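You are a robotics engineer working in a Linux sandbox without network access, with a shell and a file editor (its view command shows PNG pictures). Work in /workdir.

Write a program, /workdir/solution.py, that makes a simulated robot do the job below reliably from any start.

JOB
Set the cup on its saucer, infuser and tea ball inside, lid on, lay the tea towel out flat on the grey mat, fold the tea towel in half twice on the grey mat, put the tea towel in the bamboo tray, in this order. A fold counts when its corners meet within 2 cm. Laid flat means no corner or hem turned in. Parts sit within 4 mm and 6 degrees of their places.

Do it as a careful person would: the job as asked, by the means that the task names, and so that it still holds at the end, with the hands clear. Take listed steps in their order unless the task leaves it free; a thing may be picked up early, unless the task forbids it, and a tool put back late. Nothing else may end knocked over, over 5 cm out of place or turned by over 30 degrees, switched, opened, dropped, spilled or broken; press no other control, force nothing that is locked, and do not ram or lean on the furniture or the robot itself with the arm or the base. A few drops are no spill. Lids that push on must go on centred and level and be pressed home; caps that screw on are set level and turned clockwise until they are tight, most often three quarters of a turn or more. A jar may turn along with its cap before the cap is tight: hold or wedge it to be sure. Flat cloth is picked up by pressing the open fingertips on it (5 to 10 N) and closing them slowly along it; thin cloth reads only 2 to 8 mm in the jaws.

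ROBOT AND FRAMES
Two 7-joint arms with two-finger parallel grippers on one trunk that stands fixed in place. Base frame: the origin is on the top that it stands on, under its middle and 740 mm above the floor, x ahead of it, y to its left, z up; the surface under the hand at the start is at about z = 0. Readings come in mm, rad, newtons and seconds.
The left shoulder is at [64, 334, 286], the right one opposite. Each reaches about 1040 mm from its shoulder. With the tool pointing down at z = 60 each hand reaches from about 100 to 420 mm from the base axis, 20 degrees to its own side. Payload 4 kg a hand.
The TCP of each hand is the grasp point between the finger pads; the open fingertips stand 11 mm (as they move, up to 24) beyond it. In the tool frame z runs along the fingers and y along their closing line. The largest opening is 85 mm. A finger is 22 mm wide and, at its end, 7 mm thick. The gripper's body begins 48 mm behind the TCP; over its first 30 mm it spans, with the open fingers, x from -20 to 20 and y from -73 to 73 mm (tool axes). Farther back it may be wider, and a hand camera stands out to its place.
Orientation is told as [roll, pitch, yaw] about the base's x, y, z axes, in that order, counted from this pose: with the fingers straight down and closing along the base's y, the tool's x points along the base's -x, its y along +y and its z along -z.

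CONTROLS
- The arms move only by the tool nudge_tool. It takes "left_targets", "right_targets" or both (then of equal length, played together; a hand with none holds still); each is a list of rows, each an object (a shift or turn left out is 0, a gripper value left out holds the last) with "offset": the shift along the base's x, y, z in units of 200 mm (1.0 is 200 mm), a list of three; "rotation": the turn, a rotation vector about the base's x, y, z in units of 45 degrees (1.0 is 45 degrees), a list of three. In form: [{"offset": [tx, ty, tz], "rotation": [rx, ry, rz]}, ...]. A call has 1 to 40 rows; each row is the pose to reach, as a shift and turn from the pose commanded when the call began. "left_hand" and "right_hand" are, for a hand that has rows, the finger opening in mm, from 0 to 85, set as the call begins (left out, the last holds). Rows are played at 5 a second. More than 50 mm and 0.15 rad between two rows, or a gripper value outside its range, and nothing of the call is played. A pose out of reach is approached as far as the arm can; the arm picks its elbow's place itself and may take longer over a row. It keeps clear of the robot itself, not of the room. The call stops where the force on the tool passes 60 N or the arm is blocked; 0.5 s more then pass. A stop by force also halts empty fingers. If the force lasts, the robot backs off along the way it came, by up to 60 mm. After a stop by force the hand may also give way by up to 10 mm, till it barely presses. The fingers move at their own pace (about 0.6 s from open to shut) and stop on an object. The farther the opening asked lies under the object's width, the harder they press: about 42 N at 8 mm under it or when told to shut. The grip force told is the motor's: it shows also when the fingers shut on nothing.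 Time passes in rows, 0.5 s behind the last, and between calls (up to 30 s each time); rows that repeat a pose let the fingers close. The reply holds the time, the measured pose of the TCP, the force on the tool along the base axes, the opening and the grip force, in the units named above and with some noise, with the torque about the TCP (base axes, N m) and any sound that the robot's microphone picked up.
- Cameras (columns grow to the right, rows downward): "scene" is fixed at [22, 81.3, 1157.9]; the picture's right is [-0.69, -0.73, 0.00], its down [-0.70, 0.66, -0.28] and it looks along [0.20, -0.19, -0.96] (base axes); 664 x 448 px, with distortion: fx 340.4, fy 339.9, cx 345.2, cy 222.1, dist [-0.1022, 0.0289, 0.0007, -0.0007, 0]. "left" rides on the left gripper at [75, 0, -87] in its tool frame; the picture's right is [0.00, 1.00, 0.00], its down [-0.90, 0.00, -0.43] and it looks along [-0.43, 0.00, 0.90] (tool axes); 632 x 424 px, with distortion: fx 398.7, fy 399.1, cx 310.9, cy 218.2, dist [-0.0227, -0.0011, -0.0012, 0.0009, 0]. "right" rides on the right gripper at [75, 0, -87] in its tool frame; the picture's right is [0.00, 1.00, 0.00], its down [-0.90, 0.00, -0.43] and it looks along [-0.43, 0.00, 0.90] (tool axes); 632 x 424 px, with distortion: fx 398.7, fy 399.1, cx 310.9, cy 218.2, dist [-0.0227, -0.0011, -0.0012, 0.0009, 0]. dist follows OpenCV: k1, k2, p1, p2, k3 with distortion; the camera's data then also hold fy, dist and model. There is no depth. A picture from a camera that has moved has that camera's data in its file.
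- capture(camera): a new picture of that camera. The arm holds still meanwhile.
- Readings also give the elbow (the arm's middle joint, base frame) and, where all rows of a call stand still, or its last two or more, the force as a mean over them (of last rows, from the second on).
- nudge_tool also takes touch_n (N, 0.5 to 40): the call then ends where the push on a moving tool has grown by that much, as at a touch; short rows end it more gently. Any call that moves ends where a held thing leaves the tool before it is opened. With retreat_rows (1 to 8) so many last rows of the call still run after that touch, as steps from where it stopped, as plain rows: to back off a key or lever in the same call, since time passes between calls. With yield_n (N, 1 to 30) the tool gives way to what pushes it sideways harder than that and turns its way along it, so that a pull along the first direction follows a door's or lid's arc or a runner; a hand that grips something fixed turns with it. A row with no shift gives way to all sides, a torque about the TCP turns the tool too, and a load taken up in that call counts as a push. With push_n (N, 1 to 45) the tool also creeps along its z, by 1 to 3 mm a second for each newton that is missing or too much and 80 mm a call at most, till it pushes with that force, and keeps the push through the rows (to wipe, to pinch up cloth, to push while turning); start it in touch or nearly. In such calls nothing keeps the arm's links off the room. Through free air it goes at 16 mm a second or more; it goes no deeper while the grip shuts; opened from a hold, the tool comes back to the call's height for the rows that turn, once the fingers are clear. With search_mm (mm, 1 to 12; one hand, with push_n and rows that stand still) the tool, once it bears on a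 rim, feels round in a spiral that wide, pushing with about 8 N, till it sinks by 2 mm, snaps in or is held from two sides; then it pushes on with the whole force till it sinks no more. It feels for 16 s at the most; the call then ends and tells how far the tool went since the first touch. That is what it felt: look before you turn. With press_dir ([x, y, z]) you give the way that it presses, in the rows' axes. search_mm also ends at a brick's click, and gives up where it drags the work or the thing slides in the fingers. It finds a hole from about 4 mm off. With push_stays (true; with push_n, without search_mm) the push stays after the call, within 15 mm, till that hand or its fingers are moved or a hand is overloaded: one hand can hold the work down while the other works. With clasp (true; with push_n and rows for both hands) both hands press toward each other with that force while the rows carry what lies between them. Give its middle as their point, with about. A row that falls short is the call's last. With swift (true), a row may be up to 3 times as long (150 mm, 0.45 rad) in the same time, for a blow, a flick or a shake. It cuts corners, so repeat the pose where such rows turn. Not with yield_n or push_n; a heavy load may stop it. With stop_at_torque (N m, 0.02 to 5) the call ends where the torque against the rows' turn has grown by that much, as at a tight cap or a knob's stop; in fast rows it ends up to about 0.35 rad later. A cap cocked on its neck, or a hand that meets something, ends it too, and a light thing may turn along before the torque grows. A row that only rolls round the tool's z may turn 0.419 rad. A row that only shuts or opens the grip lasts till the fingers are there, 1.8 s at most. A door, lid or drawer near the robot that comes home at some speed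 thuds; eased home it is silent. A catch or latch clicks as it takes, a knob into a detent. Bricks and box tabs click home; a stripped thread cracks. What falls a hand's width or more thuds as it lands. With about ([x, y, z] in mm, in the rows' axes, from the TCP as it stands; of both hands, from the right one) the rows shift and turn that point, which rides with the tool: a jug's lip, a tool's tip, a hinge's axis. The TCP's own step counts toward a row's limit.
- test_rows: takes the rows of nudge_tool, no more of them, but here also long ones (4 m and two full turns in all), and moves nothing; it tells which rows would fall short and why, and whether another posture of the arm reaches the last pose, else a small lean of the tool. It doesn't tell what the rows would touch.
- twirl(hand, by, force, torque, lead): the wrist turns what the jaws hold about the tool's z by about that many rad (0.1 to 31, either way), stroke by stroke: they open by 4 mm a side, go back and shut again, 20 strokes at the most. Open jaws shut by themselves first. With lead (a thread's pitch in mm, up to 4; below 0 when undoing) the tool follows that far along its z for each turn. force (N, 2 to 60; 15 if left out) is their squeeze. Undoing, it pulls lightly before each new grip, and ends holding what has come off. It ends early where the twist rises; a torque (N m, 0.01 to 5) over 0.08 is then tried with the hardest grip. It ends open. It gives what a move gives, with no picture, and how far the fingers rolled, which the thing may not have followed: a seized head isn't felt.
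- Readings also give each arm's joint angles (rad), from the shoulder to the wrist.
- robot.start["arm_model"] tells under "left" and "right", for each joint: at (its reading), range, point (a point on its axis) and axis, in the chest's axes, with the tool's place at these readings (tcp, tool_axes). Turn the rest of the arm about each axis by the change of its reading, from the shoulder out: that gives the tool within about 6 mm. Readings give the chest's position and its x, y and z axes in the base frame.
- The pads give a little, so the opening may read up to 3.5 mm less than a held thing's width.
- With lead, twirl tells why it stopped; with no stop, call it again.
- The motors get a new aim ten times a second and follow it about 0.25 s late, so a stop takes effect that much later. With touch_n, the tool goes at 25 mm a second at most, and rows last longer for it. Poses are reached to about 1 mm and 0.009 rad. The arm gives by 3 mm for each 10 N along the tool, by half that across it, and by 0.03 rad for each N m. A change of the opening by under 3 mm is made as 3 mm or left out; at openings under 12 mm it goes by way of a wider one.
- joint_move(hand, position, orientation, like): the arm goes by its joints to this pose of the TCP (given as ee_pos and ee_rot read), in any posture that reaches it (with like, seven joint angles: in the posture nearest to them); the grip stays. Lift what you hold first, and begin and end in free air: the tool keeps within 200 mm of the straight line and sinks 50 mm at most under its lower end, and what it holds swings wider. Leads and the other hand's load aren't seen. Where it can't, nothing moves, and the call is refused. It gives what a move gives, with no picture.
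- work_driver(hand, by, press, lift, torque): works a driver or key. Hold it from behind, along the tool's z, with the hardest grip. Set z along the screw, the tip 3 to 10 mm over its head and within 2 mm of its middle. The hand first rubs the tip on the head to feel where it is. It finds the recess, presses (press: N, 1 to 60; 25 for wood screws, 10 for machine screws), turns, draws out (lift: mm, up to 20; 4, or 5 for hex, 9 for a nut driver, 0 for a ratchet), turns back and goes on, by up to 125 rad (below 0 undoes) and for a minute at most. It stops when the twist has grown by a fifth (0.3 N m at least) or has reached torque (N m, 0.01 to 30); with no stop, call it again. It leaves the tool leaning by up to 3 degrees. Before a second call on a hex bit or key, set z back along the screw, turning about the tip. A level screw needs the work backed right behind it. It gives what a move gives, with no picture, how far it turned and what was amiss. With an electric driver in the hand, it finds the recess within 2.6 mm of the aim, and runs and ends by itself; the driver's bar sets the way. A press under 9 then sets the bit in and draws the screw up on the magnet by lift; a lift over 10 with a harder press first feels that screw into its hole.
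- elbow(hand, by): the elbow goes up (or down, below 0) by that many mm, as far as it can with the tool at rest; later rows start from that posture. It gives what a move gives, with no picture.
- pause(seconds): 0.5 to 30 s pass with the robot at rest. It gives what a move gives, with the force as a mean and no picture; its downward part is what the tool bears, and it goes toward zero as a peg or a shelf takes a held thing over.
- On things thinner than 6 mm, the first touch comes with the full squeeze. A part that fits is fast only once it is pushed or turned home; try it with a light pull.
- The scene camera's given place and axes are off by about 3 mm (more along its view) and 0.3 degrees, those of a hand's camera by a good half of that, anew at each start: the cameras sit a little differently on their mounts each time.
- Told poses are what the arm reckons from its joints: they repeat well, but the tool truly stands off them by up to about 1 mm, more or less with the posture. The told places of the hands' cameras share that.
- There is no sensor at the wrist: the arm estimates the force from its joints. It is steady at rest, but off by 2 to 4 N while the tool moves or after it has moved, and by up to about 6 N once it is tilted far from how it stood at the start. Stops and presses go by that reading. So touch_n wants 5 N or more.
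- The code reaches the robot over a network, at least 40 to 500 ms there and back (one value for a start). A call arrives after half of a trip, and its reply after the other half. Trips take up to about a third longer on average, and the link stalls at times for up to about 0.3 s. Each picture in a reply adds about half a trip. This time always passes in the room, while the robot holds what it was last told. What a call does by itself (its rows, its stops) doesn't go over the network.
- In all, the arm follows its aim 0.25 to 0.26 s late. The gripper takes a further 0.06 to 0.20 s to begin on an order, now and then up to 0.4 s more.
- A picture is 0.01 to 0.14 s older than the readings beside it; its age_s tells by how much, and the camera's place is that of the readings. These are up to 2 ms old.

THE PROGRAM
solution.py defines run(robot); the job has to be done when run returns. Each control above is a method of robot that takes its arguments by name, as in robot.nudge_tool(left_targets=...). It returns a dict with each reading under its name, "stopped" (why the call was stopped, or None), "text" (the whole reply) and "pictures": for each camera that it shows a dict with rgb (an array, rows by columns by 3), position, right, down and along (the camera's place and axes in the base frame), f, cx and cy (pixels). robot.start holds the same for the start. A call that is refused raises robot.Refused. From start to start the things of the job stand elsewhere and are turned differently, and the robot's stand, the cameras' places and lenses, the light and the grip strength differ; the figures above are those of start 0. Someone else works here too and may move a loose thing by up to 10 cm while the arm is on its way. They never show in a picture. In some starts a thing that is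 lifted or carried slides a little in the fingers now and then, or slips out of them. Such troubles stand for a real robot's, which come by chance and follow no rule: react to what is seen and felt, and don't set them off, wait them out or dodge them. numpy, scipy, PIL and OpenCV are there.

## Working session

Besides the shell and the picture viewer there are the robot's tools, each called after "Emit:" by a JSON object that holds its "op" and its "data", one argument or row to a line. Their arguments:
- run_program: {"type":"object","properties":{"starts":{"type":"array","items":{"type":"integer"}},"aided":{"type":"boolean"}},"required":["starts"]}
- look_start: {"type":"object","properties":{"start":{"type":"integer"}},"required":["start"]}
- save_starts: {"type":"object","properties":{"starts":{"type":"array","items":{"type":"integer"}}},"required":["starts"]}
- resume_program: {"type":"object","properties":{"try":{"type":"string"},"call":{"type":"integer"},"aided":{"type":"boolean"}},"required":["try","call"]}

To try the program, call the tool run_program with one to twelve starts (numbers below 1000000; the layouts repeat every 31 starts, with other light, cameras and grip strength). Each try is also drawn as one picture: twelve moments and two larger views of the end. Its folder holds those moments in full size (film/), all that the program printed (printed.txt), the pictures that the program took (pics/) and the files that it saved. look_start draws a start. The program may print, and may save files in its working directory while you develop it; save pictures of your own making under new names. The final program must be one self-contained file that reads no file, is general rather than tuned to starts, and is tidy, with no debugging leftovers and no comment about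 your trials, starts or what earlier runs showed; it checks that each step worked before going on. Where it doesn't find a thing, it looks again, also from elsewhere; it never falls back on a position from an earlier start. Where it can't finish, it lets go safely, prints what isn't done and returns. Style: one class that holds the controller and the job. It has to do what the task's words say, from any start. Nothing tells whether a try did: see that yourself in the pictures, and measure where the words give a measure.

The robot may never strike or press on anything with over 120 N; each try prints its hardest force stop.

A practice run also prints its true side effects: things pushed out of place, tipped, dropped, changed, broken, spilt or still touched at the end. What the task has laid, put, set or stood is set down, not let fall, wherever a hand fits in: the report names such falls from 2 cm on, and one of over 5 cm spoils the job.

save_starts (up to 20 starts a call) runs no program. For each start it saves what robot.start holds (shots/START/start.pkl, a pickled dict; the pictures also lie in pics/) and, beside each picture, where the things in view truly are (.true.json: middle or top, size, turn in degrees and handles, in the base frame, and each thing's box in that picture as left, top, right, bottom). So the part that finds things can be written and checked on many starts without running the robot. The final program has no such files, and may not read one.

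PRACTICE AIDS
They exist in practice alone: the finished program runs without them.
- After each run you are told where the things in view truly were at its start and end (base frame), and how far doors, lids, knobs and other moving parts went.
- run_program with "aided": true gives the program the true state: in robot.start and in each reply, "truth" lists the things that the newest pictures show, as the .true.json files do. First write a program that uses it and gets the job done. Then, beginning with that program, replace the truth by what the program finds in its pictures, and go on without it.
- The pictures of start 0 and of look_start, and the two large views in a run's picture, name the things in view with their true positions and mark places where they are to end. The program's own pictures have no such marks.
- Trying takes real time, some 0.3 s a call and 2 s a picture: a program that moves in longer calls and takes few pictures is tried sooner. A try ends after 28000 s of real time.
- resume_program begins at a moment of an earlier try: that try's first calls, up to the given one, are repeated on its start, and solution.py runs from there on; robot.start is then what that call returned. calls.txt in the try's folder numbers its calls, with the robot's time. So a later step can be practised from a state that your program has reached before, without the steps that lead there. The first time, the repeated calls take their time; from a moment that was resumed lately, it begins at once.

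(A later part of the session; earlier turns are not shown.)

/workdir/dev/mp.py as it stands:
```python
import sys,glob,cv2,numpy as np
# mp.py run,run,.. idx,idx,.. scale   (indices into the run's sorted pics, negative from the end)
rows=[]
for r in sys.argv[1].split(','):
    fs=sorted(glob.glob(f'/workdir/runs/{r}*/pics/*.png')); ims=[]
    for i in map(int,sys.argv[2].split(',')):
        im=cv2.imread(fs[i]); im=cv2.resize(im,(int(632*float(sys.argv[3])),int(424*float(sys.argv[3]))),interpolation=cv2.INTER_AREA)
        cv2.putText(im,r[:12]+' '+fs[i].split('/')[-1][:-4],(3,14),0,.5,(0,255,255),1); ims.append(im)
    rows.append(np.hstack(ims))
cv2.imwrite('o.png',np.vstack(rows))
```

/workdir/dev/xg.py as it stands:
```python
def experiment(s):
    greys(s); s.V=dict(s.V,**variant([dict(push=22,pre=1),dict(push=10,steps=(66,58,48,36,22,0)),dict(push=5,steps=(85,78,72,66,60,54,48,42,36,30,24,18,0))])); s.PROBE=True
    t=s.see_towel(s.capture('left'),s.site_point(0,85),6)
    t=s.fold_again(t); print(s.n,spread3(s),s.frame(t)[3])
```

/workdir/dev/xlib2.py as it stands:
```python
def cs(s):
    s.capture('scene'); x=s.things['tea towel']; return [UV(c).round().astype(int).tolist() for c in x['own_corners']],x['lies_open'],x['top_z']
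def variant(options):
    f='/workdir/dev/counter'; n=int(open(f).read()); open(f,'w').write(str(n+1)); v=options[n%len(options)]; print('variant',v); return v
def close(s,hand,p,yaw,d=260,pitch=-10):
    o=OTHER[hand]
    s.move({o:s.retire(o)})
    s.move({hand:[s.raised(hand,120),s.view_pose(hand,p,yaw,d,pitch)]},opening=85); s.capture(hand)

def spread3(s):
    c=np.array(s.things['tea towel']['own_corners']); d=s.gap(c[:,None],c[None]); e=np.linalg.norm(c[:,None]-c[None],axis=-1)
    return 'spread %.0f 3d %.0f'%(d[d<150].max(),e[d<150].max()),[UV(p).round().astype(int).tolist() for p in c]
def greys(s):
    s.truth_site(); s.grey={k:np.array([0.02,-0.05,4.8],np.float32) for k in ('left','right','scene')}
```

```bash
cd /workdir/dev; cut -c1-250 ../runs/117*/log.txt | sed -n 5,20p; python3 mp.py 119,118 -5,-4,-3,-2,-1 0.58
```

```text
#3 t=181.6 joint_move R[397.3 133.3 152.8] tw201 [-14.   0.] w85.1 F[1 0 1] E[ 337. -160.  701.] [-0.218, 0.169, -0.604, 2.236, -0.002, 0.538, 0.428]
#4 t=183.3  L[392.9 261.   16.2] tw91 [-24.  -0.] w85.1 F[0 0 0] R[396.7 131.1  15.2] tw201 [-14.  -0.] w85.1 F[ 2  1 -1] E[407. -16. 646.]
#5 t=185.6  L[393.8 261.8  -4.7] tw91 [-24.  -0.] w85.1 F[ 0 -2  2] stopped in row 7 (left hand): the force on the tool changed by as much as was asked; the c
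#6 t=187.8  R[396.7 131.6  -8.7] tw201 [-14.  -0.] w85.1 F[ 1 -1  1] E[412.  15. 627.] stopped in row 7 (right hand): the force on the tool changed by as much as was asked; the 
#7 t=189.5  L[397.7 257.2  -7.4] tw92 [-24.  -0.] w87.7 F[-2  2 20] R[398.  135.3 -11.1] tw201 [-14.   0.] w88.0 F[-1 -4 19] E[411.  19. 624.]
#8 t=191.3  L[397.3 253.9 -14.5] tw92 [-24.  -1.] w84.0 F[-2 -1 10] R[398.3 136.7 -16.1] tw201 [-14.   0.] w83.2 F[1 0 9] E[413.  25. 620.]
#9 t=197.2  L[398.6 246.6 -31. ] tw93 [-24.  -1.] w88.0 F[ 0  5 22] R[397.4 142.  -35.2] tw200 [-14.   0.] w88.0 F[-1 -1 23] E[417.  48. 602.]
#10 t=203.1  L[398.6 246.6 -31. ] tw93 [-24.  -1.] w88.0 F[ 0  5 22] R[397.4 142.  -35.2] tw200 [-14.   0.] w88.0 F[-1 -1 23] E[417.  48. 602.]
#11 t=208.9  L[398.6 246.7 -31.1] tw93 [-24.  -1.] w88.0 F[ 0  5 24] R[397.4 142.  -35.2] tw200 [-14.   0.] w88.0 F[-1 -1 23] E[417.  48. 602.]
#12 t=214.8  L[398.5 246.7 -31. ] tw93 [-24.  -1.] w88.0 F[ 0  3 22] R[397.4 142.  -35.2] tw200 [-14.   0.] w88.0 F[-1 -1 23] E[417.  48. 602.]
#13 cap left [[293, 291, 2], [512, 283, 2], [516, 280, 1], [292, 289, 1]] 0.38 38.0
#14 t=221.2  L[398.5 246.7 -31. ] tw93 [-24.  -1.] w88.0 F[ 0  3 22] R[397.4 142.  -35.2] tw200 [-14.   0.] w88.0 F[-1 -1 23] E[417.  48. 602.]
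#15 t=227.0  L[398.6 246.7 -31. ] tw93 [-24.  -1.] w88.0 F[ 0  5 23] R[397.4 142.  -35.2] tw200 [-14.   0.] w88.0 F[-1 -1 23] E[417.  48. 602.]
#16 cap left [[293, 291, 3], [512, 283, 2], [516, 280, 1], [292, 289, 1]] 0.38 38.0
Traceback (most recent call last):
  File "solution.py", line 1392, in run
```

View /workdir/dev/o.png

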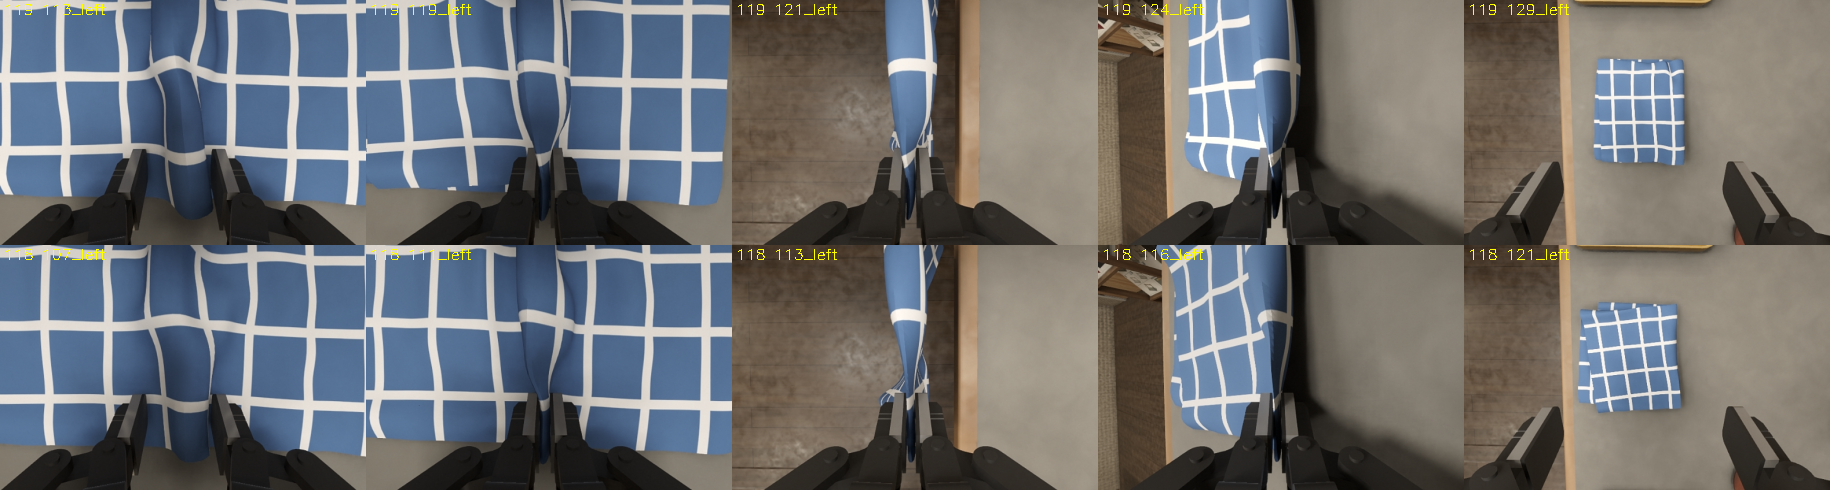

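```bash
cd /workdir/dev; wc -l p_*.py harness.py z1.py xlib2.py xg.py; cat p_head.py; cat mk.sh; cat harness.py; cat z1.py
```

```text
  483 p_cloth.py
   96 p_clothvis.py
  328 p_geom.py
   85 p_head.py
  140 p_see.py
  157 p_tea.py
  105 harness.py
    5 z1.py
   14 xlib2.py
    4 xg.py
 1417 total
"""Assemble a tea cup on its saucer, then spread, fold and put away a tea towel.

Lengths are in mm and angles in degrees, in the robot's base frame. A hand's pose
is the vector [x, y, z, yaw, pitch, roll] of its shut fingertips: pitch leans the
fingers toward the azimuth yaw (away from the hand camera) and roll leans them
along their closing line.
"""
from itertools import permutations, product

import cv2
import numpy as np
from scipy.spatial.transform import Rotation

HANDS = ("left", "right")
OTHER = {"left": "right", "right": "left"}
UP = np.array([0.0, 0.0, 1.0])

# The robot.
TOOL_DOWN = np.diag([-1.0, 1.0, -1.0])
TIP = 24.0                      # shut fingertips beyond the TCP
WRIST = 334.0                   # wrist joint behind the fingertips
UPPER_ARM, FOREARM = 421.0, 314.0
CAMERA_PLACE = np.array([75.0, 0.0, -87.0 - TIP])
CAMERA_AXIS = np.array([-0.43, 0.0, 0.903])
OPEN = 85.0
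REST = {"left": np.array([430.0, 225.0, 240.0]), "right": np.array([490.0, -535.0, 300.0])}

# Where both hands reach well, and the views that cover the table round it: hand, point, yaw, distance, pitch.
WORK = np.array([350.0, -200.0, 0.0])
VIEWS = (("left", (350, -200, 0), 135, 570, -20), ("right", (545, -430, 0), 180, 530, -12),
         ("left", (140, 30, 20), 165, 440, -12))
ELSEWHERE = np.array([[0, 0, 0], [70, 60, 0], [40, -90, 0]])

# A hue is log(R/G), log(B/G) against the mat's grey.
GREY, BAMBOO = (0.0, 0.0), (0.12, -0.39)

# The tea set; heights count from each part's foot. An edge is a ring (radius, height, rounding), with
# the rounding negative where it faces inward. "grip" is how high the fingertips go and what width they
# meet; "seat" is what the part goes on, how high its foot then is, and how much higher is a miss.
PARTS = {
    "saucer": {"radius": 52, "height": 15, "hue": (0.33, -0.08), "bright": 0, "edges": [(50.8, 12.0, 1.0)]},
    "cup": {"radius": 30, "height": 70, "hue": (-0.15, -0.04), "bright": 1,
            "edges": [(27.7, 68.7, 2.1), (26.5, 69.3, -0.5), (19.5, 19.3, 10.0)],
            "grip": (36, 60), "seat": ("saucer", 5, 2.5)},
    "infuser": {"radius": 30, "height": 49, "hue": GREY, "bright": 1,
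                "edges": [(28.5, 48.3, 1.0), (22.7, 48.4, -1.0), (19.4, 2.5, 4.0)],
                "grip": (35, 58), "seat": ("cup", 32, 4)},
    "ball": {"radius": 13, "height": 24, "hue": (-0.05, -0.32), "bright": 0, "edges": [(0.0, 12.3, 12.6)],
             "grip": (7, 24), "seat": ("infuser", 5, None)},
    "lid": {"radius": 30, "height": 30, "hue": (-0.14, -0.02), "bright": 1, "edges": [(27.8, 9.0, 2.2)],
            "grip": (16, 16), "seat": ("infuser", 42, 4)},
}
TRAY_FLOOR = 4.0
ORDER = ("cup", "infuser", "ball", "lid")

# The towel: its sides and, as shares of a side, where the first white stripe runs and how far apart they are.
LONG, SHORT = 360.0, 300.0
STRIPE, STRIPE_PITCH = 0.08, 0.12
SURE = 0.6                      # stripe score from which a tip is taken for a corner
FLAT = 11.5                     # how far a corner or hem may fall short on a flat towel
PINCH, WIDE = 37.0, 62.0        # openings for a pinch
SLOWLY = (85, 76, 68, 58, 48, 36, 22, 0)        # openings by which several layers are gathered


class Trouble(Exception):
    """A step did not work out."""


class TeaService:
    """The controller and the job."""

    def __init__(self, robot):
        self.robot = robot
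        self.state = robot.start
        self.shoulder = {"left": np.array([60.0, 330.0, 286.0]), "right": np.array([60.0, -330.0, 286.0])}
        self.holding = set()
        self.grey = {}
        self.fixtures = [self.post([0, 0], 50, 160), self.post([0, 0], 25, 1000), self.post(self.shoulder["right"], 82, 700)]
        self.feet, self.stacked = {}, []
        self.mat = self.tea_tray = self.tray = self.site = self.across = self.along = None
        self.random = np.random.default_rng(0)

    @staticmethod
    def note(trouble):
        print(f"Trying again: {trouble}.")
cd /workdir/dev; cat p_head.py p_geom.py p_see.py p_tea.py p_clothvis.py p_cloth.py $(ls p_more*.py 2>/dev/null) harness.py site_truth.py $1 > ../solution.py; python3 -m py_compile ../solution.py; date


import time, os, pickle, traceback
np.set_printoptions(suppress=True, precision=1, linewidth=200)
_LOG = open('log.txt', 'w')
def log(*a): print(*a, file=_LOG, flush=True)
_Q = np.sqrt(.5)
def UV(p): return np.array([_Q*(p[0]-p[1]), _Q*(p[0]+p[1]), p[2]])
def WW(u, v, z=0): return np.array([_Q*(u+v), _Q*(v-u), z])
class Dev(TeaService):
    def __init__(s, robot):
        s.n = 0; s.tr = robot.start.get('truth'); s.k = 0; s.things = {}; s.T0=time.time()
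        s.note_truth(robot.start)
        super().__init__(robot)
        if 'left_ee_pos' not in s.state: s.command('pause', seconds=.5)
    def note_truth(s, r):
        for x in r.get('truth') or []: s.things[x['name']] = x
    def command(s, name, **k):
        t = time.time(); r = super().command(name, **k); s.n += 1; s.note_truth(r)
        if name == 'capture':
            x = s.things.get('tea towel')
            log(f'#{s.n} cap', k['camera'], *([[UV(c).round().astype(int).tolist() for c in x['own_corners']], x['lies_open'], x['top_z']] if x and r.get('truth') else []))
        else:
            ex = [l[:90] for l in r['text'].split('\n') if not l.startswith(('left', 'right', 'chest', 'time'))]
            hs = [h for h in HANDS if h+'_targets' in k or k.get('hand') == h]
            if name in ('joint_move', 'elbow'): ex.append(r[k['hand']+'_joint angles'])
            log(f"#{s.n} t={r.get('time_s')}", name if name!='nudge_tool' else '', *[f"{h[0].upper()}{UV(s.pose(h))} tw{s.twist(h,s.pose(h)):.0f} {s.pose(h)[4:].round()} w{s.width(h)} F{np.array(r[h+'_wrist_force']).round().astype(int)}" +(f" E{UV(r['right_elbow']).round()}" if h=='right' else '') for h in hs], *ex)
        return r
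    def move(s, *a, **k):
        r = super().move(*a, **k)
        if r == 'fell short': log('   FELL SHORT', {h: UV(np.atleast_2d(p)[-1]) for h, p in a[0].items()}, {h: s.state[h+'_joint angles'] for h in a[0]})
        return r
    def see_towel(s, picture, around, *a, **k):
        t = super().see_towel(picture, around, *a, **k); s.k += 1
        if t:
            im, seen, org = s.top_view(picture, "rgb", [t['centre'][0], t['centre'][1], 2], 270)
            im = im[:, :, ::-1].copy(); im[~seen] //= 2
            px = lambda p: tuple((p-org)[:2].round().astype(int).tolist())
            x = s.things.get('tea towel'); cs = np.array(x['own_corners']) if x else np.zeros((0, 3))
            for c in cs: cv2.circle(im, px(c), 6, (0, 0, 255), 1)
            im = im[::-1].copy()
            for tip in t['tips']:
                q = px(tip['point']); q = (q[0], im.shape[0]-1-q[1]); cv2.circle(im, q, 2, (0, 255, 0), -1)
                if tip['odds'] > -1.2: cv2.putText(im, f"{tip['odds']:.1f}", q, 0, .6, (0, 255, 255), 2)
            cv2.imwrite(f'v{s.k:02d}_{s.n}.png', im)
            pickle.dump(dict(picture={k: v for k, v in picture.items() if k != 'tones'}, around=around, cs=cs, open=x and x['lies_open']), open(f'v{s.k:02d}_{s.n}.pkl', 'wb'))
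            log('   seen', s.k, 'whole', t['whole'], 'area %.3f' % (t['area']/LONG/SHORT), [(UV(p['point'])[:2].round().astype(int).tolist(), round(float(p['score']), 2)) for p in t['tips'] if p['score'] > .35])
        return t
    def truth_site(s):
        T = {x['name']: x for x in pickle.load(open('/workdir/dev/truths.pkl', 'rb'))[int(os.getcwd().split('start')[-1]) % 31]}
        s.across = s.heading(-45); s.along = s.heading(45)
        s.mat = s.block(T['grey mat']['top'], 135, (430, 270), 0, 0)
        s.tray = s.block(T['bamboo tray']['centre'], T['bamboo tray']['yaw'], (120, 120), 18, 28)
        c = np.mean([T[n]['centre'] for n in ('tall tea cup', 'tea ball')], 0); sa = np.array(T['wooden saucer']['centre'])
        lo = max(UV(sa)[0]+52, UV(c)[0]+115); hi = UV(s.tray['centre'])[0]-124
        s.site = WW((lo+hi)/2, UV(s.mat['centre'])[1]+270-196); log('site', UV(s.site))
        s.tea_tray = s.block(c, T['tall tea cup']['yaw'], (100, 100), 10, 14); s.feet = {'saucer': sa*[1,1,0], 'lid': np.r_[sa[:2], 79]}
        s.mat_edge = (s.mat['centre']-s.site)@s.along+270; s.edge = s.mat_edge+21; s.free_side = (s.tea_tray['centre']-s.site)@s.across+110
        import json; s.grey = s.grey or {}
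    def check_fold(s, t, w):
        import sys; who = sys._getframe(1).f_code.co_name
        if t: f = s.frame(t); log('   fold size', f[3], 'fill %.3f' % (t['area']/f[3].prod()), 'at', UV(f[0]), 'az %.1f' % s.azimuth(f[1]))
        x = s.things.get('tea towel')
        if x and s.tr and t:
            c = np.array(x['own_corners'])[getattr(s, 'roles', [0,1,2,3])]; e = np.linalg.norm(c[:, None]-c[None], axis=-1)
            if who == 'fold_once': d = np.array([c[0]-c[1], c[3]-c[2]])@np.array([f[1], f[2], UP]).T; m = max(e[0, 1], e[2, 3])
            else: B = [f[1], -f[2]]; d = (c-c.mean(0)*[1,1,0])@np.array(B+[UP]).T; m = e.max()
            log('   TRUE', who, 'spread', round(m), d.T.round().astype(int).tolist(), x['lies_open'], x['top_z'])
        return super().check_fold(t, w)
    def lies_flat(s, t):
        r = super().lies_flat(t); x = s.things.get('tea towel')
        if s.state['time_s'] > getattr(s, 'LIMIT', 1e9) and not r: raise Trouble('time')
        if t['area'] > .85*LONG*SHORT:
            f = s.frame(t); c = s.corners(t); true = ''
            if x and s.tr:
                cs = np.array(x['own_corners']); k = [np.argmin(s.gap(cs, p)) for p in c]; s.roles = [k[i] for i in (3, 0, 1, 2)]
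                true = ' '.join('%d/%d' % ((p-cs[i])@s.unit(p-f[0]), cs[i][2]) for p, i in zip(c, k))
            log('   FLAT?', r, x and x['lies_open'], s.gap(c, np.roll(c, -1, 0)).round(), UV(f[0]-s.site)[:2].round(), 'az %.0f' % s.azimuth(f[1]), 'gaps', s.gap(c[:, None], t['outline']).min(1).round(), true)
        return r
    def see_part(s, picture, name, near, reach, loose=False):
        N = {'saucer':'wooden saucer','cup':'tall tea cup','infuser':'tea infuser','ball':'tea ball','lid':'tea cup lid'}
        r = super().see_part(picture, name, near, reach, loose); x = s.things.get(N[name])
        log('   see', name, reach, 'at', r[0], 'tilt %.1f match %.2f' % r[1:], 'err', x and r[0]-np.r_[x['centre'][:2], x['centre'][2]-PARTS[name]['height']/2], x and x['tilt'])
        return r
    def plan_site(s):
        super().plan_site(); log('site', UV(s.site), 'az %.1f' % s.azimuth(s.across), 'mat', UV(s.mat['centre']), 'tray', UV(s.tray['centre']), s.tray['yaw'])
    V = dict(inset=68, push=10, pre=0, steps=SLOWLY); PROBE = False
    def probe(s, what):
        if s.PROBE:
            s.capture('left' if 'left' in s.holding else 'right'); x = s.things['tea towel']; print(what, s.n, *[f"{h[0]}{s.width(h)} {UV(s.pose(h)).round()}" for h in sorted(s.holding)], [UV(c).round().astype(int).tolist() for c in np.array(x['own_corners'])[getattr(s, 'roles', [0,1,2,3])]])
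    def note(s, t): log('!! trouble', t)
def traced(*names):
    for n in names:
        def wrap(f, n=n):
            def g(s, *a, **k):
                log('>>', n, *[x for x in a if isinstance(x, (str, int, float))]); r = f(s, *a, **k)
                if isinstance(r, (bool, float, np.floating, np.bool_)): log('<<', n, r)
                return r
            return g
        if hasattr(Dev, n): setattr(Dev, n, wrap(getattr(Dev, n)))
def run(robot):
    s = Dev(robot)
    try: experiment(s)
    except Exception: log(traceback.format_exc()); print('EXC', traceback.format_exc()[-300:])
    log('real', round(time.time()-s.T0))
traced('find_parts','pick_up','set_down','put_back','check_stack','line_up','drag_by_corner','stretch_and_lay','pinch','pull_taut','lay_for_next_corner','lay_by_hem','search_towel','fold_once','fold_again','lay_in_tray','second_corner','best_hem_hold','take_open_hem','catch_flap')
def experiment(s):
    n=int(os.getcwd().split('start')[-1])
    s.V=dict(s.V,**[dict(dz=17,deep=27),dict(dz=22,deep=22)][n%2]); log('>> variant',s.V['dz'])
    s.LIMIT=520; s.run(); log('DONE',s.state['time_s'])
```

```bash
cd /workdir/dev; cat p_cloth.py
```

```text
    # ------------------------------------------------------- looking at the towel

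    def site_point(self, across, along, height=0.0):
        """A point given from the middle of the towel's site; across leads from the left hand to the right."""
        return self.site + across * self.across + along * self.along + height * UP

    def look_at_towel(self, hand, point, yaw, distance, height=2.0):
        return self.see_towel(self.look(hand, point, yaw, distance, -20 if hand == "left" else -12), point, height)

    def survey_towel(self, point, distance=570, height=2.0):
        """Look at the towel where it should lie, and search for it if it does not show there whole."""
        towel = self.look_at_towel("left", point, self.azimuth(self.across) + 180, distance, height)
        return towel if towel and towel["whole"] else self.search_towel(height)

    def search_towel(self, height=2.0):
        """Look for the towel with the right hand, wherever the overhead camera or the last look suggests."""
        self.move({hand: self.retire(hand) for hand in HANDS})
        around = self.site_point(250, -120)
        towel = self.see_towel(self.capture("scene"), around)
        for yaw in (180, 135, 225):
            around = towel["centre"] if towel else around
            towel = self.look_at_towel("right", around, yaw, 530, height) or towel
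            if towel and towel["whole"]:
                break
        if not towel:
            raise Trouble("the towel is not to be seen")
        return towel

    # --------------------------------------------------------- pinching the towel

    def table_pose(self, hand, point, yaw, pitch):
        """The pose that sets both fingertips on the table about the point."""
        return self.make_pose(hand, point * [1, 1, 0] + 11 * np.sin(np.radians(abs(pitch))) * UP, yaw, pitch)

    def pinch_poses(self, hand, point, closing, opening=PINCH):
        """The table poses that close along that line, in reach and clear of all else."""
        poses = []
        for side in (90, -90):
            for pitch in sorted(range(-36, 37, 3), key=abs):
                pose = self.table_pose(hand, point, self.azimuth(closing) + side, pitch)
                if (25 < self.twist(hand, pose) < 335 and self.in_reach(hand, pose)
                        and self.clearance(pose, opening, self.obstacles()) > 1):
                    poses.append(pose)
                    break
        return poses

    def tip_pinches(self, hand, tip, hem=None):
        """Ways to pinch a tip, as (cost, pose); best is to close square to a hem that leaves it in that direction."""
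        middle = self.unit(tip["sides"][0] + tip["sides"][1])
        grips = [(40, tip["point"] + 22 * middle, middle), (90, tip["point"] + 20 * middle, np.cross(UP, middle))]
        if tip["score"] > SURE or hem is not None and tip["sides"][0] @ tip["sides"][1] < 0.3:
            for edge in tip["sides"]:
                inward = self.unit(middle - (middle @ edge) * edge)
                grips += [(deeper + (0 if hem is None or edge @ hem > 0.7 else 70),
                           tip["point"] + (14 + deeper) * edge + 16 * inward, inward) for deeper in (0, 12)]
        return [(cost + 3 * abs(pose[4]), pose)
                for cost, point, closing in grips for pose in self.pinch_poses(hand, point, closing)]

    def strain(self, hand, yaw, points):
        """A cost for how near the wrist comes to its stops at those points, and the hand to other things at the last."""
        worst = max(abs(yaw - self.bearing(hand, point) - 180) for point in points)
        room = self.clearance(np.r_[points[-1], yaw, 0, 0], PINCH, self.obstacles())
        return 0.3 * worst + 3 * max(0, worst - 140) + 2 * max(0, -room)

    def approach(self, poses, opening):
        """Bring the opened hands over those poses; any other free hand makes way."""
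        for hand in set(HANDS) - set(poses) - self.holding:
            if self.gap(self.pose(hand), self.rest_pose(hand)) > 20:
                self.go({hand: self.retire(hand)})
        self.go({hand: self.shifted(pose, 150 * UP) for hand, pose in poses.items()}, opening=opening)
        for hand in poses:
            self.straighten(hand)
        self.go({hand: self.shifted(pose, 12 * UP) for hand, pose in poses.items()})

    def pinch(self, poses, opening=PINCH):
        """Press the open fingertips on the cloth and shut them."""
        self.approach(poses, opening)
        for hand, pose in poses.items():
            self.holding.add(hand)
            self.move({hand: self.shifted(pose, -10 * UP)}, step=5, rigid=True, touch_n=6)
            self.grip([hand], 0, hold=1, push_n=8)
            self.check_hold()

    def gather(self, poses):
        """Press the wide-open fingertips on the folded towel and shut them slowly, so that all its layers rise."""
        self.approach(poses, self.V["steps"][0])
        for hand, pose in poses.items():
            self.holding.add(hand)
            self.move({hand: self.shifted(pose, -25 * UP)}, step=5, rigid=True, touch_n=5)
        if self.V["pre"]: self.grip(poses, None, push_n=self.V["push"], hold=3)
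        for opening in self.V["steps"][1:]:
            self.grip(poses, opening, push_n=self.V["push"])
            if opening in (36, 0): self.probe(opening)
        self.check_hold()

    def catch_flap(self, hand, pose):
        """Shut the fingers just above the table; they take a corner that stands up there by its two faces."""
        self.approach({hand: pose}, WIDE)
        self.go({hand: self.shifted(pose, 3 * UP)}, rigid=True)
        self.grip([hand], 0, hold=1)
        if self.width(hand) > 0.7:
            self.holding.add(hand)

    def check_hold(self):
        if not all(0.7 < self.width(hand) < 25 for hand in self.holding):
            raise Trouble("the towel is not in the fingers")

    def carry(self, paths, **options):
        """A move with the towel in the fingers."""
        self.go(paths, **options)
        self.check_hold()

    def let_go(self, hands, opening=PINCH):
        self.grip(hands, opening)
        self.holding -= set(hands)
        self.move({hand: self.shifted(self.pose(hand), -60 * self.fingers(self.pose(hand))) for hand in hands})

    def put_down_towel(self):
        """Lower whatever still hangs in the fingers onto the site and let go."""
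        for hand in sorted(self.holding, key=self.width):
            pose = self.pose(hand)
            if self.holding == {hand} and self.width(hand) > 0.7 and pose[2] > 30:
                side = -1 if hand == "left" else 1
                course = self.site_point(60 * side, 120, max(pose[2], 130)), self.site_point(90 * side, -60, 12)
                if self.move({hand: [np.r_[point, pose[3], 0, 0] for point in course]}) == "fell short":
                    self.straighten(hand)
                    self.move({hand: np.r_[course[1], pose[3], 0, 0]})
            self.let_go([hand])
            self.move({hand: self.retire(hand)})

    # -------------------------------------------------------- spreading the towel

    def pair_path(self, stations):
        """Waypoints for both hands from pairs of points; each hand turns with the line between the two."""
        poses = {hand: self.pose(hand) for hand in HANDS}
        start = self.azimuth(poses["right"] - poses["left"])
        paths = {hand: [] for hand in HANDS}
        for points in stations:
            turn = self.wrapped(self.azimuth(points[1] - points[0]) - start)
            for hand, point in zip(HANDS, points):
                pose = self.eased(hand, np.r_[point, poses[hand][3] + turn, 0.0, 0.0])
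                paths[hand].append(self.cleared(hand, pose, PINCH))
        return paths

    @staticmethod
    def station(middle, direction, width):
        return middle - width / 2 * direction, middle + width / 2 * direction

    def pair_station(self):
        left, right = self.pose("left")[:3], self.pose("right")[:3]
        return (left + right) / 2, self.unit((right - left) * [1, 1, 0]), self.gap(left, right)

    def carry_pair(self, middle, direction):
        """Lift what both hands hold and bring it to hang there."""
        start, first, width = self.pair_station()
        turn = self.wrapped(self.azimuth(direction) - self.azimuth(first))
        start[2] = max(start[2], 200)
        self.carry(self.pair_path([
            self.station(start + (middle - start) * share, self.heading(self.azimuth(first) + turn * share), width - 6)
            for share in np.linspace(0, 1, 2 + int(abs(turn) / 30))]))

    def pull_taut(self):
        """Move the hands apart until the cloth between them pulls; returns their distance."""
        middle, direction, _ = self.pair_station()
        self.move(self.pair_path([self.station(middle, direction, np.hypot(LONG, SHORT))]), step=4.5, touch_n=5)
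        self.check_hold()
        return self.pair_station()[2]

    def hem_course(self):
        """The places that the middle of a held short hem passes as the towel is laid.

        The towel is drawn over the table's edge first, so that its far hem trails.
        """
        return [self.site_point(0, along, height)
                for along, height in ((150, 380), (270, 365), (270, 325), (150, 290), (-102, 35), (-140, 20))]

    def hem_stations(self, hand):
        """The points that this hand passes as it lays the towel by a short hem."""
        return [self.station(place, self.across, SHORT - 30)[HANDS.index(hand)] for place in self.hem_course()]

    def lay_by_hem(self, width):
        """Draw the towel, hanging by a short hem, down onto its site; the opened fingers sweep that hem outward."""
        self.go(self.pair_path([self.station(place, self.across, width - 10) for place in self.hem_course()[1:]]), step=38)
        self.grip(HANDS, PINCH)
        self.holding.clear()
        self.move({hand: [self.shifted(self.pose(hand), -ahead * self.along - 10 * UP) for ahead in (10, 52)]
                   for hand in HANDS}, step=18)

    def lay_for_next_corner(self, width):
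        """Draw the towel, hanging by a diagonal or a long hem, down so that a free corner trails onto the site."""
        if width > LONG:
            turn, course = 0, ((-165, 240, 290, 10), (-160, 170, 215, 10), (-135, -20, 100, 15), (-115, -130, 8, 45))
        else:
            turn, course = -35, ((125, 213, 330, 10), (50, 105, 235, 10), (-89, -93, 35, 10), (-115, -130, 8, 10))
        direction = self.heading(self.azimuth(self.across) + turn)
        self.carry(self.pair_path([(self.site_point(*left), self.site_point(*left) + (width - slack) * direction)
                                   for *left, slack in course]))

    def stretch_and_lay(self):
        """Stretch what both hands hold and lay the towel by it, once it is a short hem.

        Until then the right hand moves on from corner to corner, while the left one keeps its hold.
        """
        for _ in range(4):
            self.carry_pair(self.hem_course()[0], self.across)
            width = self.pull_taut()
            if width < SHORT:
                return self.lay_by_hem(width)
            self.lay_for_next_corner(width)
            self.let_go(["right"])
            self.pinch({"right": self.second_corner("right")})
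        raise Trouble("no short hem comes to hand")

    def hems(self, towel):
        """The stretches of the outline that may be free short hems, as (doubt, first tip, second tip)."""
        found = []
        for first, second in permutations(towel["tips"], 2):
            reach = second["point"] - first["point"]
            shortfall = SHORT - np.linalg.norm(reach)
            outline = np.roll(towel["outline"], -first["index"], 0)
            stretch = outline[:(second["index"] - first["index"]) % len(outline) + 1] - first["point"]
            bow = np.abs(self.cross(stretch, self.unit(reach))).max()
            doubt = np.logaddexp(0, [-first["odds"], -second["odds"]]).sum() + max(shortfall, bow) / 60
            if -12 < shortfall < 90 and bow < 45 and doubt < 4 * towel["area"] / (LONG * SHORT) - 0.8:
                found.append((doubt, first, second))
        return found

    def best_hem_hold(self, towel):
        """The best poses in which to take a free short hem, rather the far one, with both hands, or None."""
        choices = []
        for doubt, *tips in self.hems(towel):
            for order in (tips, tips[::-1]):
                line = self.unit(order[1]["point"] - order[0]["point"])
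                turn = self.wrapped(self.azimuth(self.across) - self.azimuth(line))
                if not -55 < turn < 110:
                    continue
                options = [[(cost + self.strain(hand, pose[3] + turn, self.hem_stations(hand)), pose)
                            for cost, pose in self.tip_pinches(hand, order[k], (1 - 2 * k) * line)]
                           for k, hand in enumerate(HANDS)]
                farness = (order[0]["point"] + order[1]["point"] - 2 * towel["centre"]) @ self.along
                choices += [(300 * doubt - farness / 4 + a + b, {"left": left, "right": right})
                            for a, left in options[0] for b, right in options[1]
                            if self.between_hands((left, right), PINCH) > 40]
        return min(choices, key=lambda choice: choice[0])[1] if choices else None

    def take_open_hem(self, towel, side):
        """Take the far (side 1) or near (side -1) hem of a towel that lies almost open.

        A corner that is turned in is caught by its flap if that lies on top.
        """
        _, across, along, _ = self.frame(towel)
        turn, poses = self.wrapped(self.azimuth(self.across) - self.azimuth(across)), {}

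        def easiest(hand, choices):
            return min(choices, key=lambda pose: self.strain(hand, pose[3] + turn, self.hem_stations(hand)) + 3 * abs(pose[4]))

        for hand, corner, edge in zip(HANDS, self.corners(towel)[[3, 2] if side > 0 else [0, 1]], (across, -across)):
            cut, diagonal = self.gap(corner, towel["outline"]).min(), self.unit(edge - side * along)
            choices = self.pinch_poses(hand, corner + cut * diagonal, diagonal, WIDE)
            if cut > FLAT and choices:
                self.catch_flap(hand, easiest(hand, choices))
            if hand not in self.holding:
                point = corner + max(cut - 5, 0) * diagonal - 16 * side * along
                choices = next(filter(None, (self.pinch_poses(hand, point + depth * edge, along) for depth in (14, 24, 36))), None)
                if not choices:
                    raise Trouble("the hem is out of reach")
                poses[hand] = easiest(hand, choices)
        if poses:
            self.pinch(poses)

    def drag_by_corner(self, towel):
        """Hang the towel from its likeliest corner in the right hand and draw it out over the mat."""
        start, end = self.site_point(-120, 130, 480), self.site_point(265, -235, 8)
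        choices = []
        for tip in towel["tips"]:
            turn = self.wrapped(self.azimuth(start - end) - self.azimuth(tip["sides"][0] + tip["sides"][1]))
            merit = 150 * tip["odds"] - 2 * max(0, self.outside(self.mat, tip["point"]) + 20) + self.random.uniform(0, 80)
            for cost, pose in self.tip_pinches("right", tip):
                yaw = self.make_pose("right", (start + end) / 2, pose[3] + turn)[3]
                choices.append((cost + self.strain("right", yaw, (start, end)) - merit, pose, yaw))
        if not choices:
            raise Trouble("no part of the towel is in reach")
        _, pose, yaw = min(choices, key=lambda choice: choice[0])
        self.pinch({"right": pose})
        above = np.r_[(pose[:2] + self.site[:2]) / 2, 440]
        self.carry({"right": [self.raised("right", 200), np.r_[above, (pose[3] + yaw) / 2, 0, 0], np.r_[start, yaw, 0, 0]]})
        self.carry({"right": np.r_[end, yaw, 0, 0]})

    def second_corner(self, hand):
        """A pinch for the free hand: best a corner a short hem away from the held one.

        The left hand, which begins, may also take the far end; the right one takes a corner that trails.
        """
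        view = (self.site_point(25, -30), 180, 570) if hand == "left" else (self.site_point(70, 40), 215, 450)
        towel = self.look_at_towel(hand, *view)
        held, choices = self.pose(OTHER[hand]), []
        for tip in towel["tips"] if towel else []:
            line = (tip["point"] - held[:3]) * (1 if hand == "right" else -1)
            distance = self.gap(tip["point"], held)
            if hand == "left":
                merit = 2 * distance + 300 * (tip["score"] > 0.8 and distance < LONG)
            elif line @ self.along > 110 and distance < LONG + 15:
                merit = -2 * abs(distance - SHORT + 20)
            else:
                continue
            turn = self.azimuth(self.across) - self.azimuth(line)
            merit += 100 * tip["odds"]
            choices += [(cost + self.strain(hand, pose[3] + turn, self.hem_stations(hand)) - merit, pose)
                        for cost, pose in self.tip_pinches(hand, tip, self.unit(held[:3] - tip["point"]))
                        if distance > 160 and self.between_hands((pose, held), PINCH) > 30]
        if not choices:
            raise Trouble("no second corner is in reach")
        return min(choices, key=lambda choice: choice[0])[1]

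    def flaws(self, towel):
        """How far the outline falls short at each corner of a towel that lies almost open on its site, or None."""
        _, across, _, size = self.frame(towel)
        if np.abs(size - [SHORT, LONG]).max() > 35 or across @ self.across < 0.94 or towel["area"] < 0.9 * size.prod():
            return None
        return self.gap(self.corners(towel)[:, None], towel["outline"]).min(1)

    def lies_flat(self, towel):
        """Whether the towel lies open on its site, with no corner or hem turned in."""
        middle, across, _, _ = self.frame(towel)
        offset, outline = middle - self.site, towel["outline"]
        if (self.flaws(towel) is None or across @ self.across < 0.98 or abs(offset @ self.across) > 35
                or offset @ self.along < -50 or self.outside(self.mat, outline).max() > 4):
            return False
        corners = self.corners(towel)
        sides = self.gap(corners, np.roll(corners, -1, 0))
        border = np.linspace(corners, np.roll(corners, -1, 0), 12, endpoint=False).reshape(-1, 1, 3)
        return (self.gap(border, outline).min(1).max() < FLAT
                and (sides - [SHORT, LONG, SHORT, LONG]).reshape(2, 2).mean(0).min() > -15)

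    def spread_towel(self, towel):
        """Lay the towel out flat on its site; returns how it lies.

        It is laid again by a hem for as long as that helps, else it is shaken out from one corner. Laying
        it by the far hem turns it over, which brings a corner that was turned under to the top.
        """
        best, patience, side = 0.0, 0, -1
        for _ in range(24):
            if self.lies_flat(towel):
                return towel
            share, flaws = towel["area"] / (LONG * SHORT), self.flaws(towel)
            best, patience = (share, 4) if share > best + 0.02 else (best, patience - 1)
            try:
                if flaws is not None and patience > 0:
                    side = -1 if side > 0 and flaws[:2].max() > FLAT > flaws[2:].max() else 1
                    self.take_open_hem(towel, side)
                else:
                    hold, side = patience > 3 and self.best_hem_hold(towel), -1
                    if not hold:
                        best = 0.0
                        self.drag_by_corner(towel)
                    self.pinch(hold or {"left": self.second_corner("left")})
                self.stretch_and_lay()
            except Trouble as trouble:
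                self.note(trouble)
                patience -= 1
            self.put_down_towel()
            towel = self.survey_towel(self.site_point(0, 5))
        raise Trouble("the towel does not lie flat")

    # ---------------------------------------------------------- folding the towel

    def check_fold(self, towel, wanted):
        """The folded towel's outline has to fill a rectangle of the wanted size."""
        if not towel or not towel["whole"]:
            raise Trouble("the folded towel is not to be seen")
        size = self.frame(towel)[3]
        if np.abs(size - wanted - 4).max() > 18 or towel["area"] < 0.84 * size.prod():
            raise Trouble("the fold came out crooked")
        return towel

    def edge_middle(self, towel, outward):
        """The middle of the towel's side that faces that way."""
        middle = self.frame(towel)[0]
        offsets = towel["outline"] - middle
        return middle + (offsets[np.abs(self.cross(offsets, outward)) < 20] @ outward).max() * outward

    def fold_once(self, towel):
        """Lift the towel by the middles of its long hems and lay the two halves down together."""
        _, across, along, _ = self.frame(towel)
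        corners, poses = self.corners(towel), {}
        for hand, inward, hem in zip(HANDS, (across, -across), (corners[[0, 3]], corners[[1, 2]])):
            middle = self.between_stripes(towel, hem.mean(0), along, STRIPE_PITCH * LONG, inward)
            choices = self.pinch_poses(hand, middle + 12 * inward, along)
            if not choices:
                raise Trouble("the long hems are out of reach")
            poses[hand] = min(choices, key=lambda pose: self.heading(pose[3]) @ across)
        self.pinch(poses)
        width = self.pair_station()[2]

        def course(*places):
            return self.pair_path([self.station(self.site_point(0, *place), self.across, width) for place in places])

        self.carry(course((0, 110), (60, 200), (265, 190), (265, 165)), step=30, hold=2)
        self.go(course((150, 137), (10, 16), (-5, 7)), step=25)
        self.let_go(HANDS, 30)
        return self.check_fold(self.survey_towel(self.site_point(0, 85), 470, 6), (SHORT, LONG / 2))

    def fold_again(self, sheet):
        """Lift the folded sheet by its middle line, give it a quarter turn and lay the two halves down together."""
        _, across, along, _ = self.frame(sheet)
        corners, poses = self.corners(sheet), {}
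        for hand, side, inward, depth, pitch in zip(HANDS, (corners[2:], corners[:2]), (-along, along), (27, 20), (-24, -14)):
            middle = self.between_stripes(sheet, side.mean(0), across, STRIPE_PITCH * SHORT, inward)
            poses[hand] = self.table_pose(hand, middle + depth * inward, self.azimuth(-inward), pitch)
        self.gather(poses)
        middle, direction, _ = self.pair_station()
        turn = self.wrapped(self.azimuth(self.across) - self.azimuth(direction))
        poses = {hand: self.pose(hand) for hand in HANDS}

        def course(*keys):
            """Both hands move as one, by keys of a place, a share of the turn and a tilt."""
            paths = {hand: [] for hand in HANDS}
            for (place, share, tilt), hand in product(keys, HANDS):
                motion = Rotation.from_rotvec(tilt * self.across, degrees=True) * Rotation.from_euler("z", share * turn, degrees=True)
                paths[hand].append(self.describe(place + motion.apply(poses[hand][:3] - middle),
                                                 motion * Rotation.from_matrix(self.axes(poses[hand]) @ TOOL_DOWN),
                                                 poses[hand][3] + share * turn))
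            return paths

        above, outside = middle + 135 * UP, self.site_point(0, 265, 140)
        self.carry(course(*[(above + share * (outside - above), share, 0) for share in np.linspace(0, 1, 7)],
                          (self.site_point(0, 265, 147 - self.V['steps'][0] / 2), 1, 0)), step=25, hold=2, rigid=True)
        self.probe("hang")
        self.carry(course(*[(self.site_point(0, *place), 1, tilt)
                            for *place, tilt in ((160, 76, 10), (65, 20, 35), (35, 14, 40))]), step=20, rigid=True)
        self.probe("laid")
        self.let_go(HANDS, 22)
        return self.check_fold(self.survey_towel(self.site_point(0, 70), 400, 10), (LONG / 2, SHORT / 2))

    # --------------------------------------------------- putting the towel away

    def lay_in_tray(self, stack):
        """Gather the folded towel near its first fold and draw it low over the tray's rim, with its hems trailing."""
        _, across, along, _ = self.frame(stack)
        way = self.heading(self.azimuth(across) + (self.tray["yaw"] - self.azimuth(across) + 45) % 90 - 45)
        pose = self.table_pose("right", self.edge_middle(stack, across) - self.V["inset"] * across, self.azimuth(across) - 90, 0)
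        self.gather({"right": pose})
        course = [self.make_pose("right", self.tray["centre"] + ahead * way + height * UP, self.azimuth(way) - 90)
                  for ahead, height in ((-160, 60), (-75, 60), (-20, 38), (25, 20))]
        self.carry({"right": [self.shifted(pose, 60 * UP), *course[:2]]}, step=15)
        self.probe("rim")
        self.carry({"right": course[2:]}, step=15)
        self.probe("in")
        self.move({"right": self.shifted(course[-1], -30 * UP)}, step=4, rigid=True, touch_n=5)
        for opening in SLOWLY[-2::-1]:
            self.move({"right": self.shifted(self.pose("right"), 1.5 * way)}, opening=opening, rigid=True, push_n=6)
        self.probe("open")
        self.let_go(["right"], OPEN)
        stack = self.look_at_towel("right", self.tray["centre"], self.azimuth(way) - 90, 370, 14)
        if self.outside(self.tray, self.check_fold(stack, (LONG / 2, SHORT / 2))["outline"]).max() > -4:
            raise Trouble("the towel lies on the tray's rim")

    # -------------------------------------------------------------------- the job

    def put_towel_away(self):
        """Spread and fold the towel and put it in the tray; after a mishap it is spread out anew."""
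        self.plan_site()
        for _ in range(5):
            towel = self.spread_towel(self.search_towel())
            try:
                return self.lay_in_tray(self.fold_again(self.fold_once(towel)))
            except Trouble as trouble:
                self.note(trouble)
                self.put_down_towel()
        raise Trouble("the towel does not come out neatly folded")

    def run(self):
        jobs = ["put the tea set together", "lay out, fold and put away the towel"]
        try:
            self.survey_table()
            self.assemble()
            jobs.pop(0)
            self.put_towel_away()
        except (Trouble, self.robot.Refused) as trouble:
            print(f"Not done: {'; '.join(jobs)} ({trouble}).")
            self.put_down_towel()
        self.move({hand: self.retire(hand) for hand in HANDS})
```

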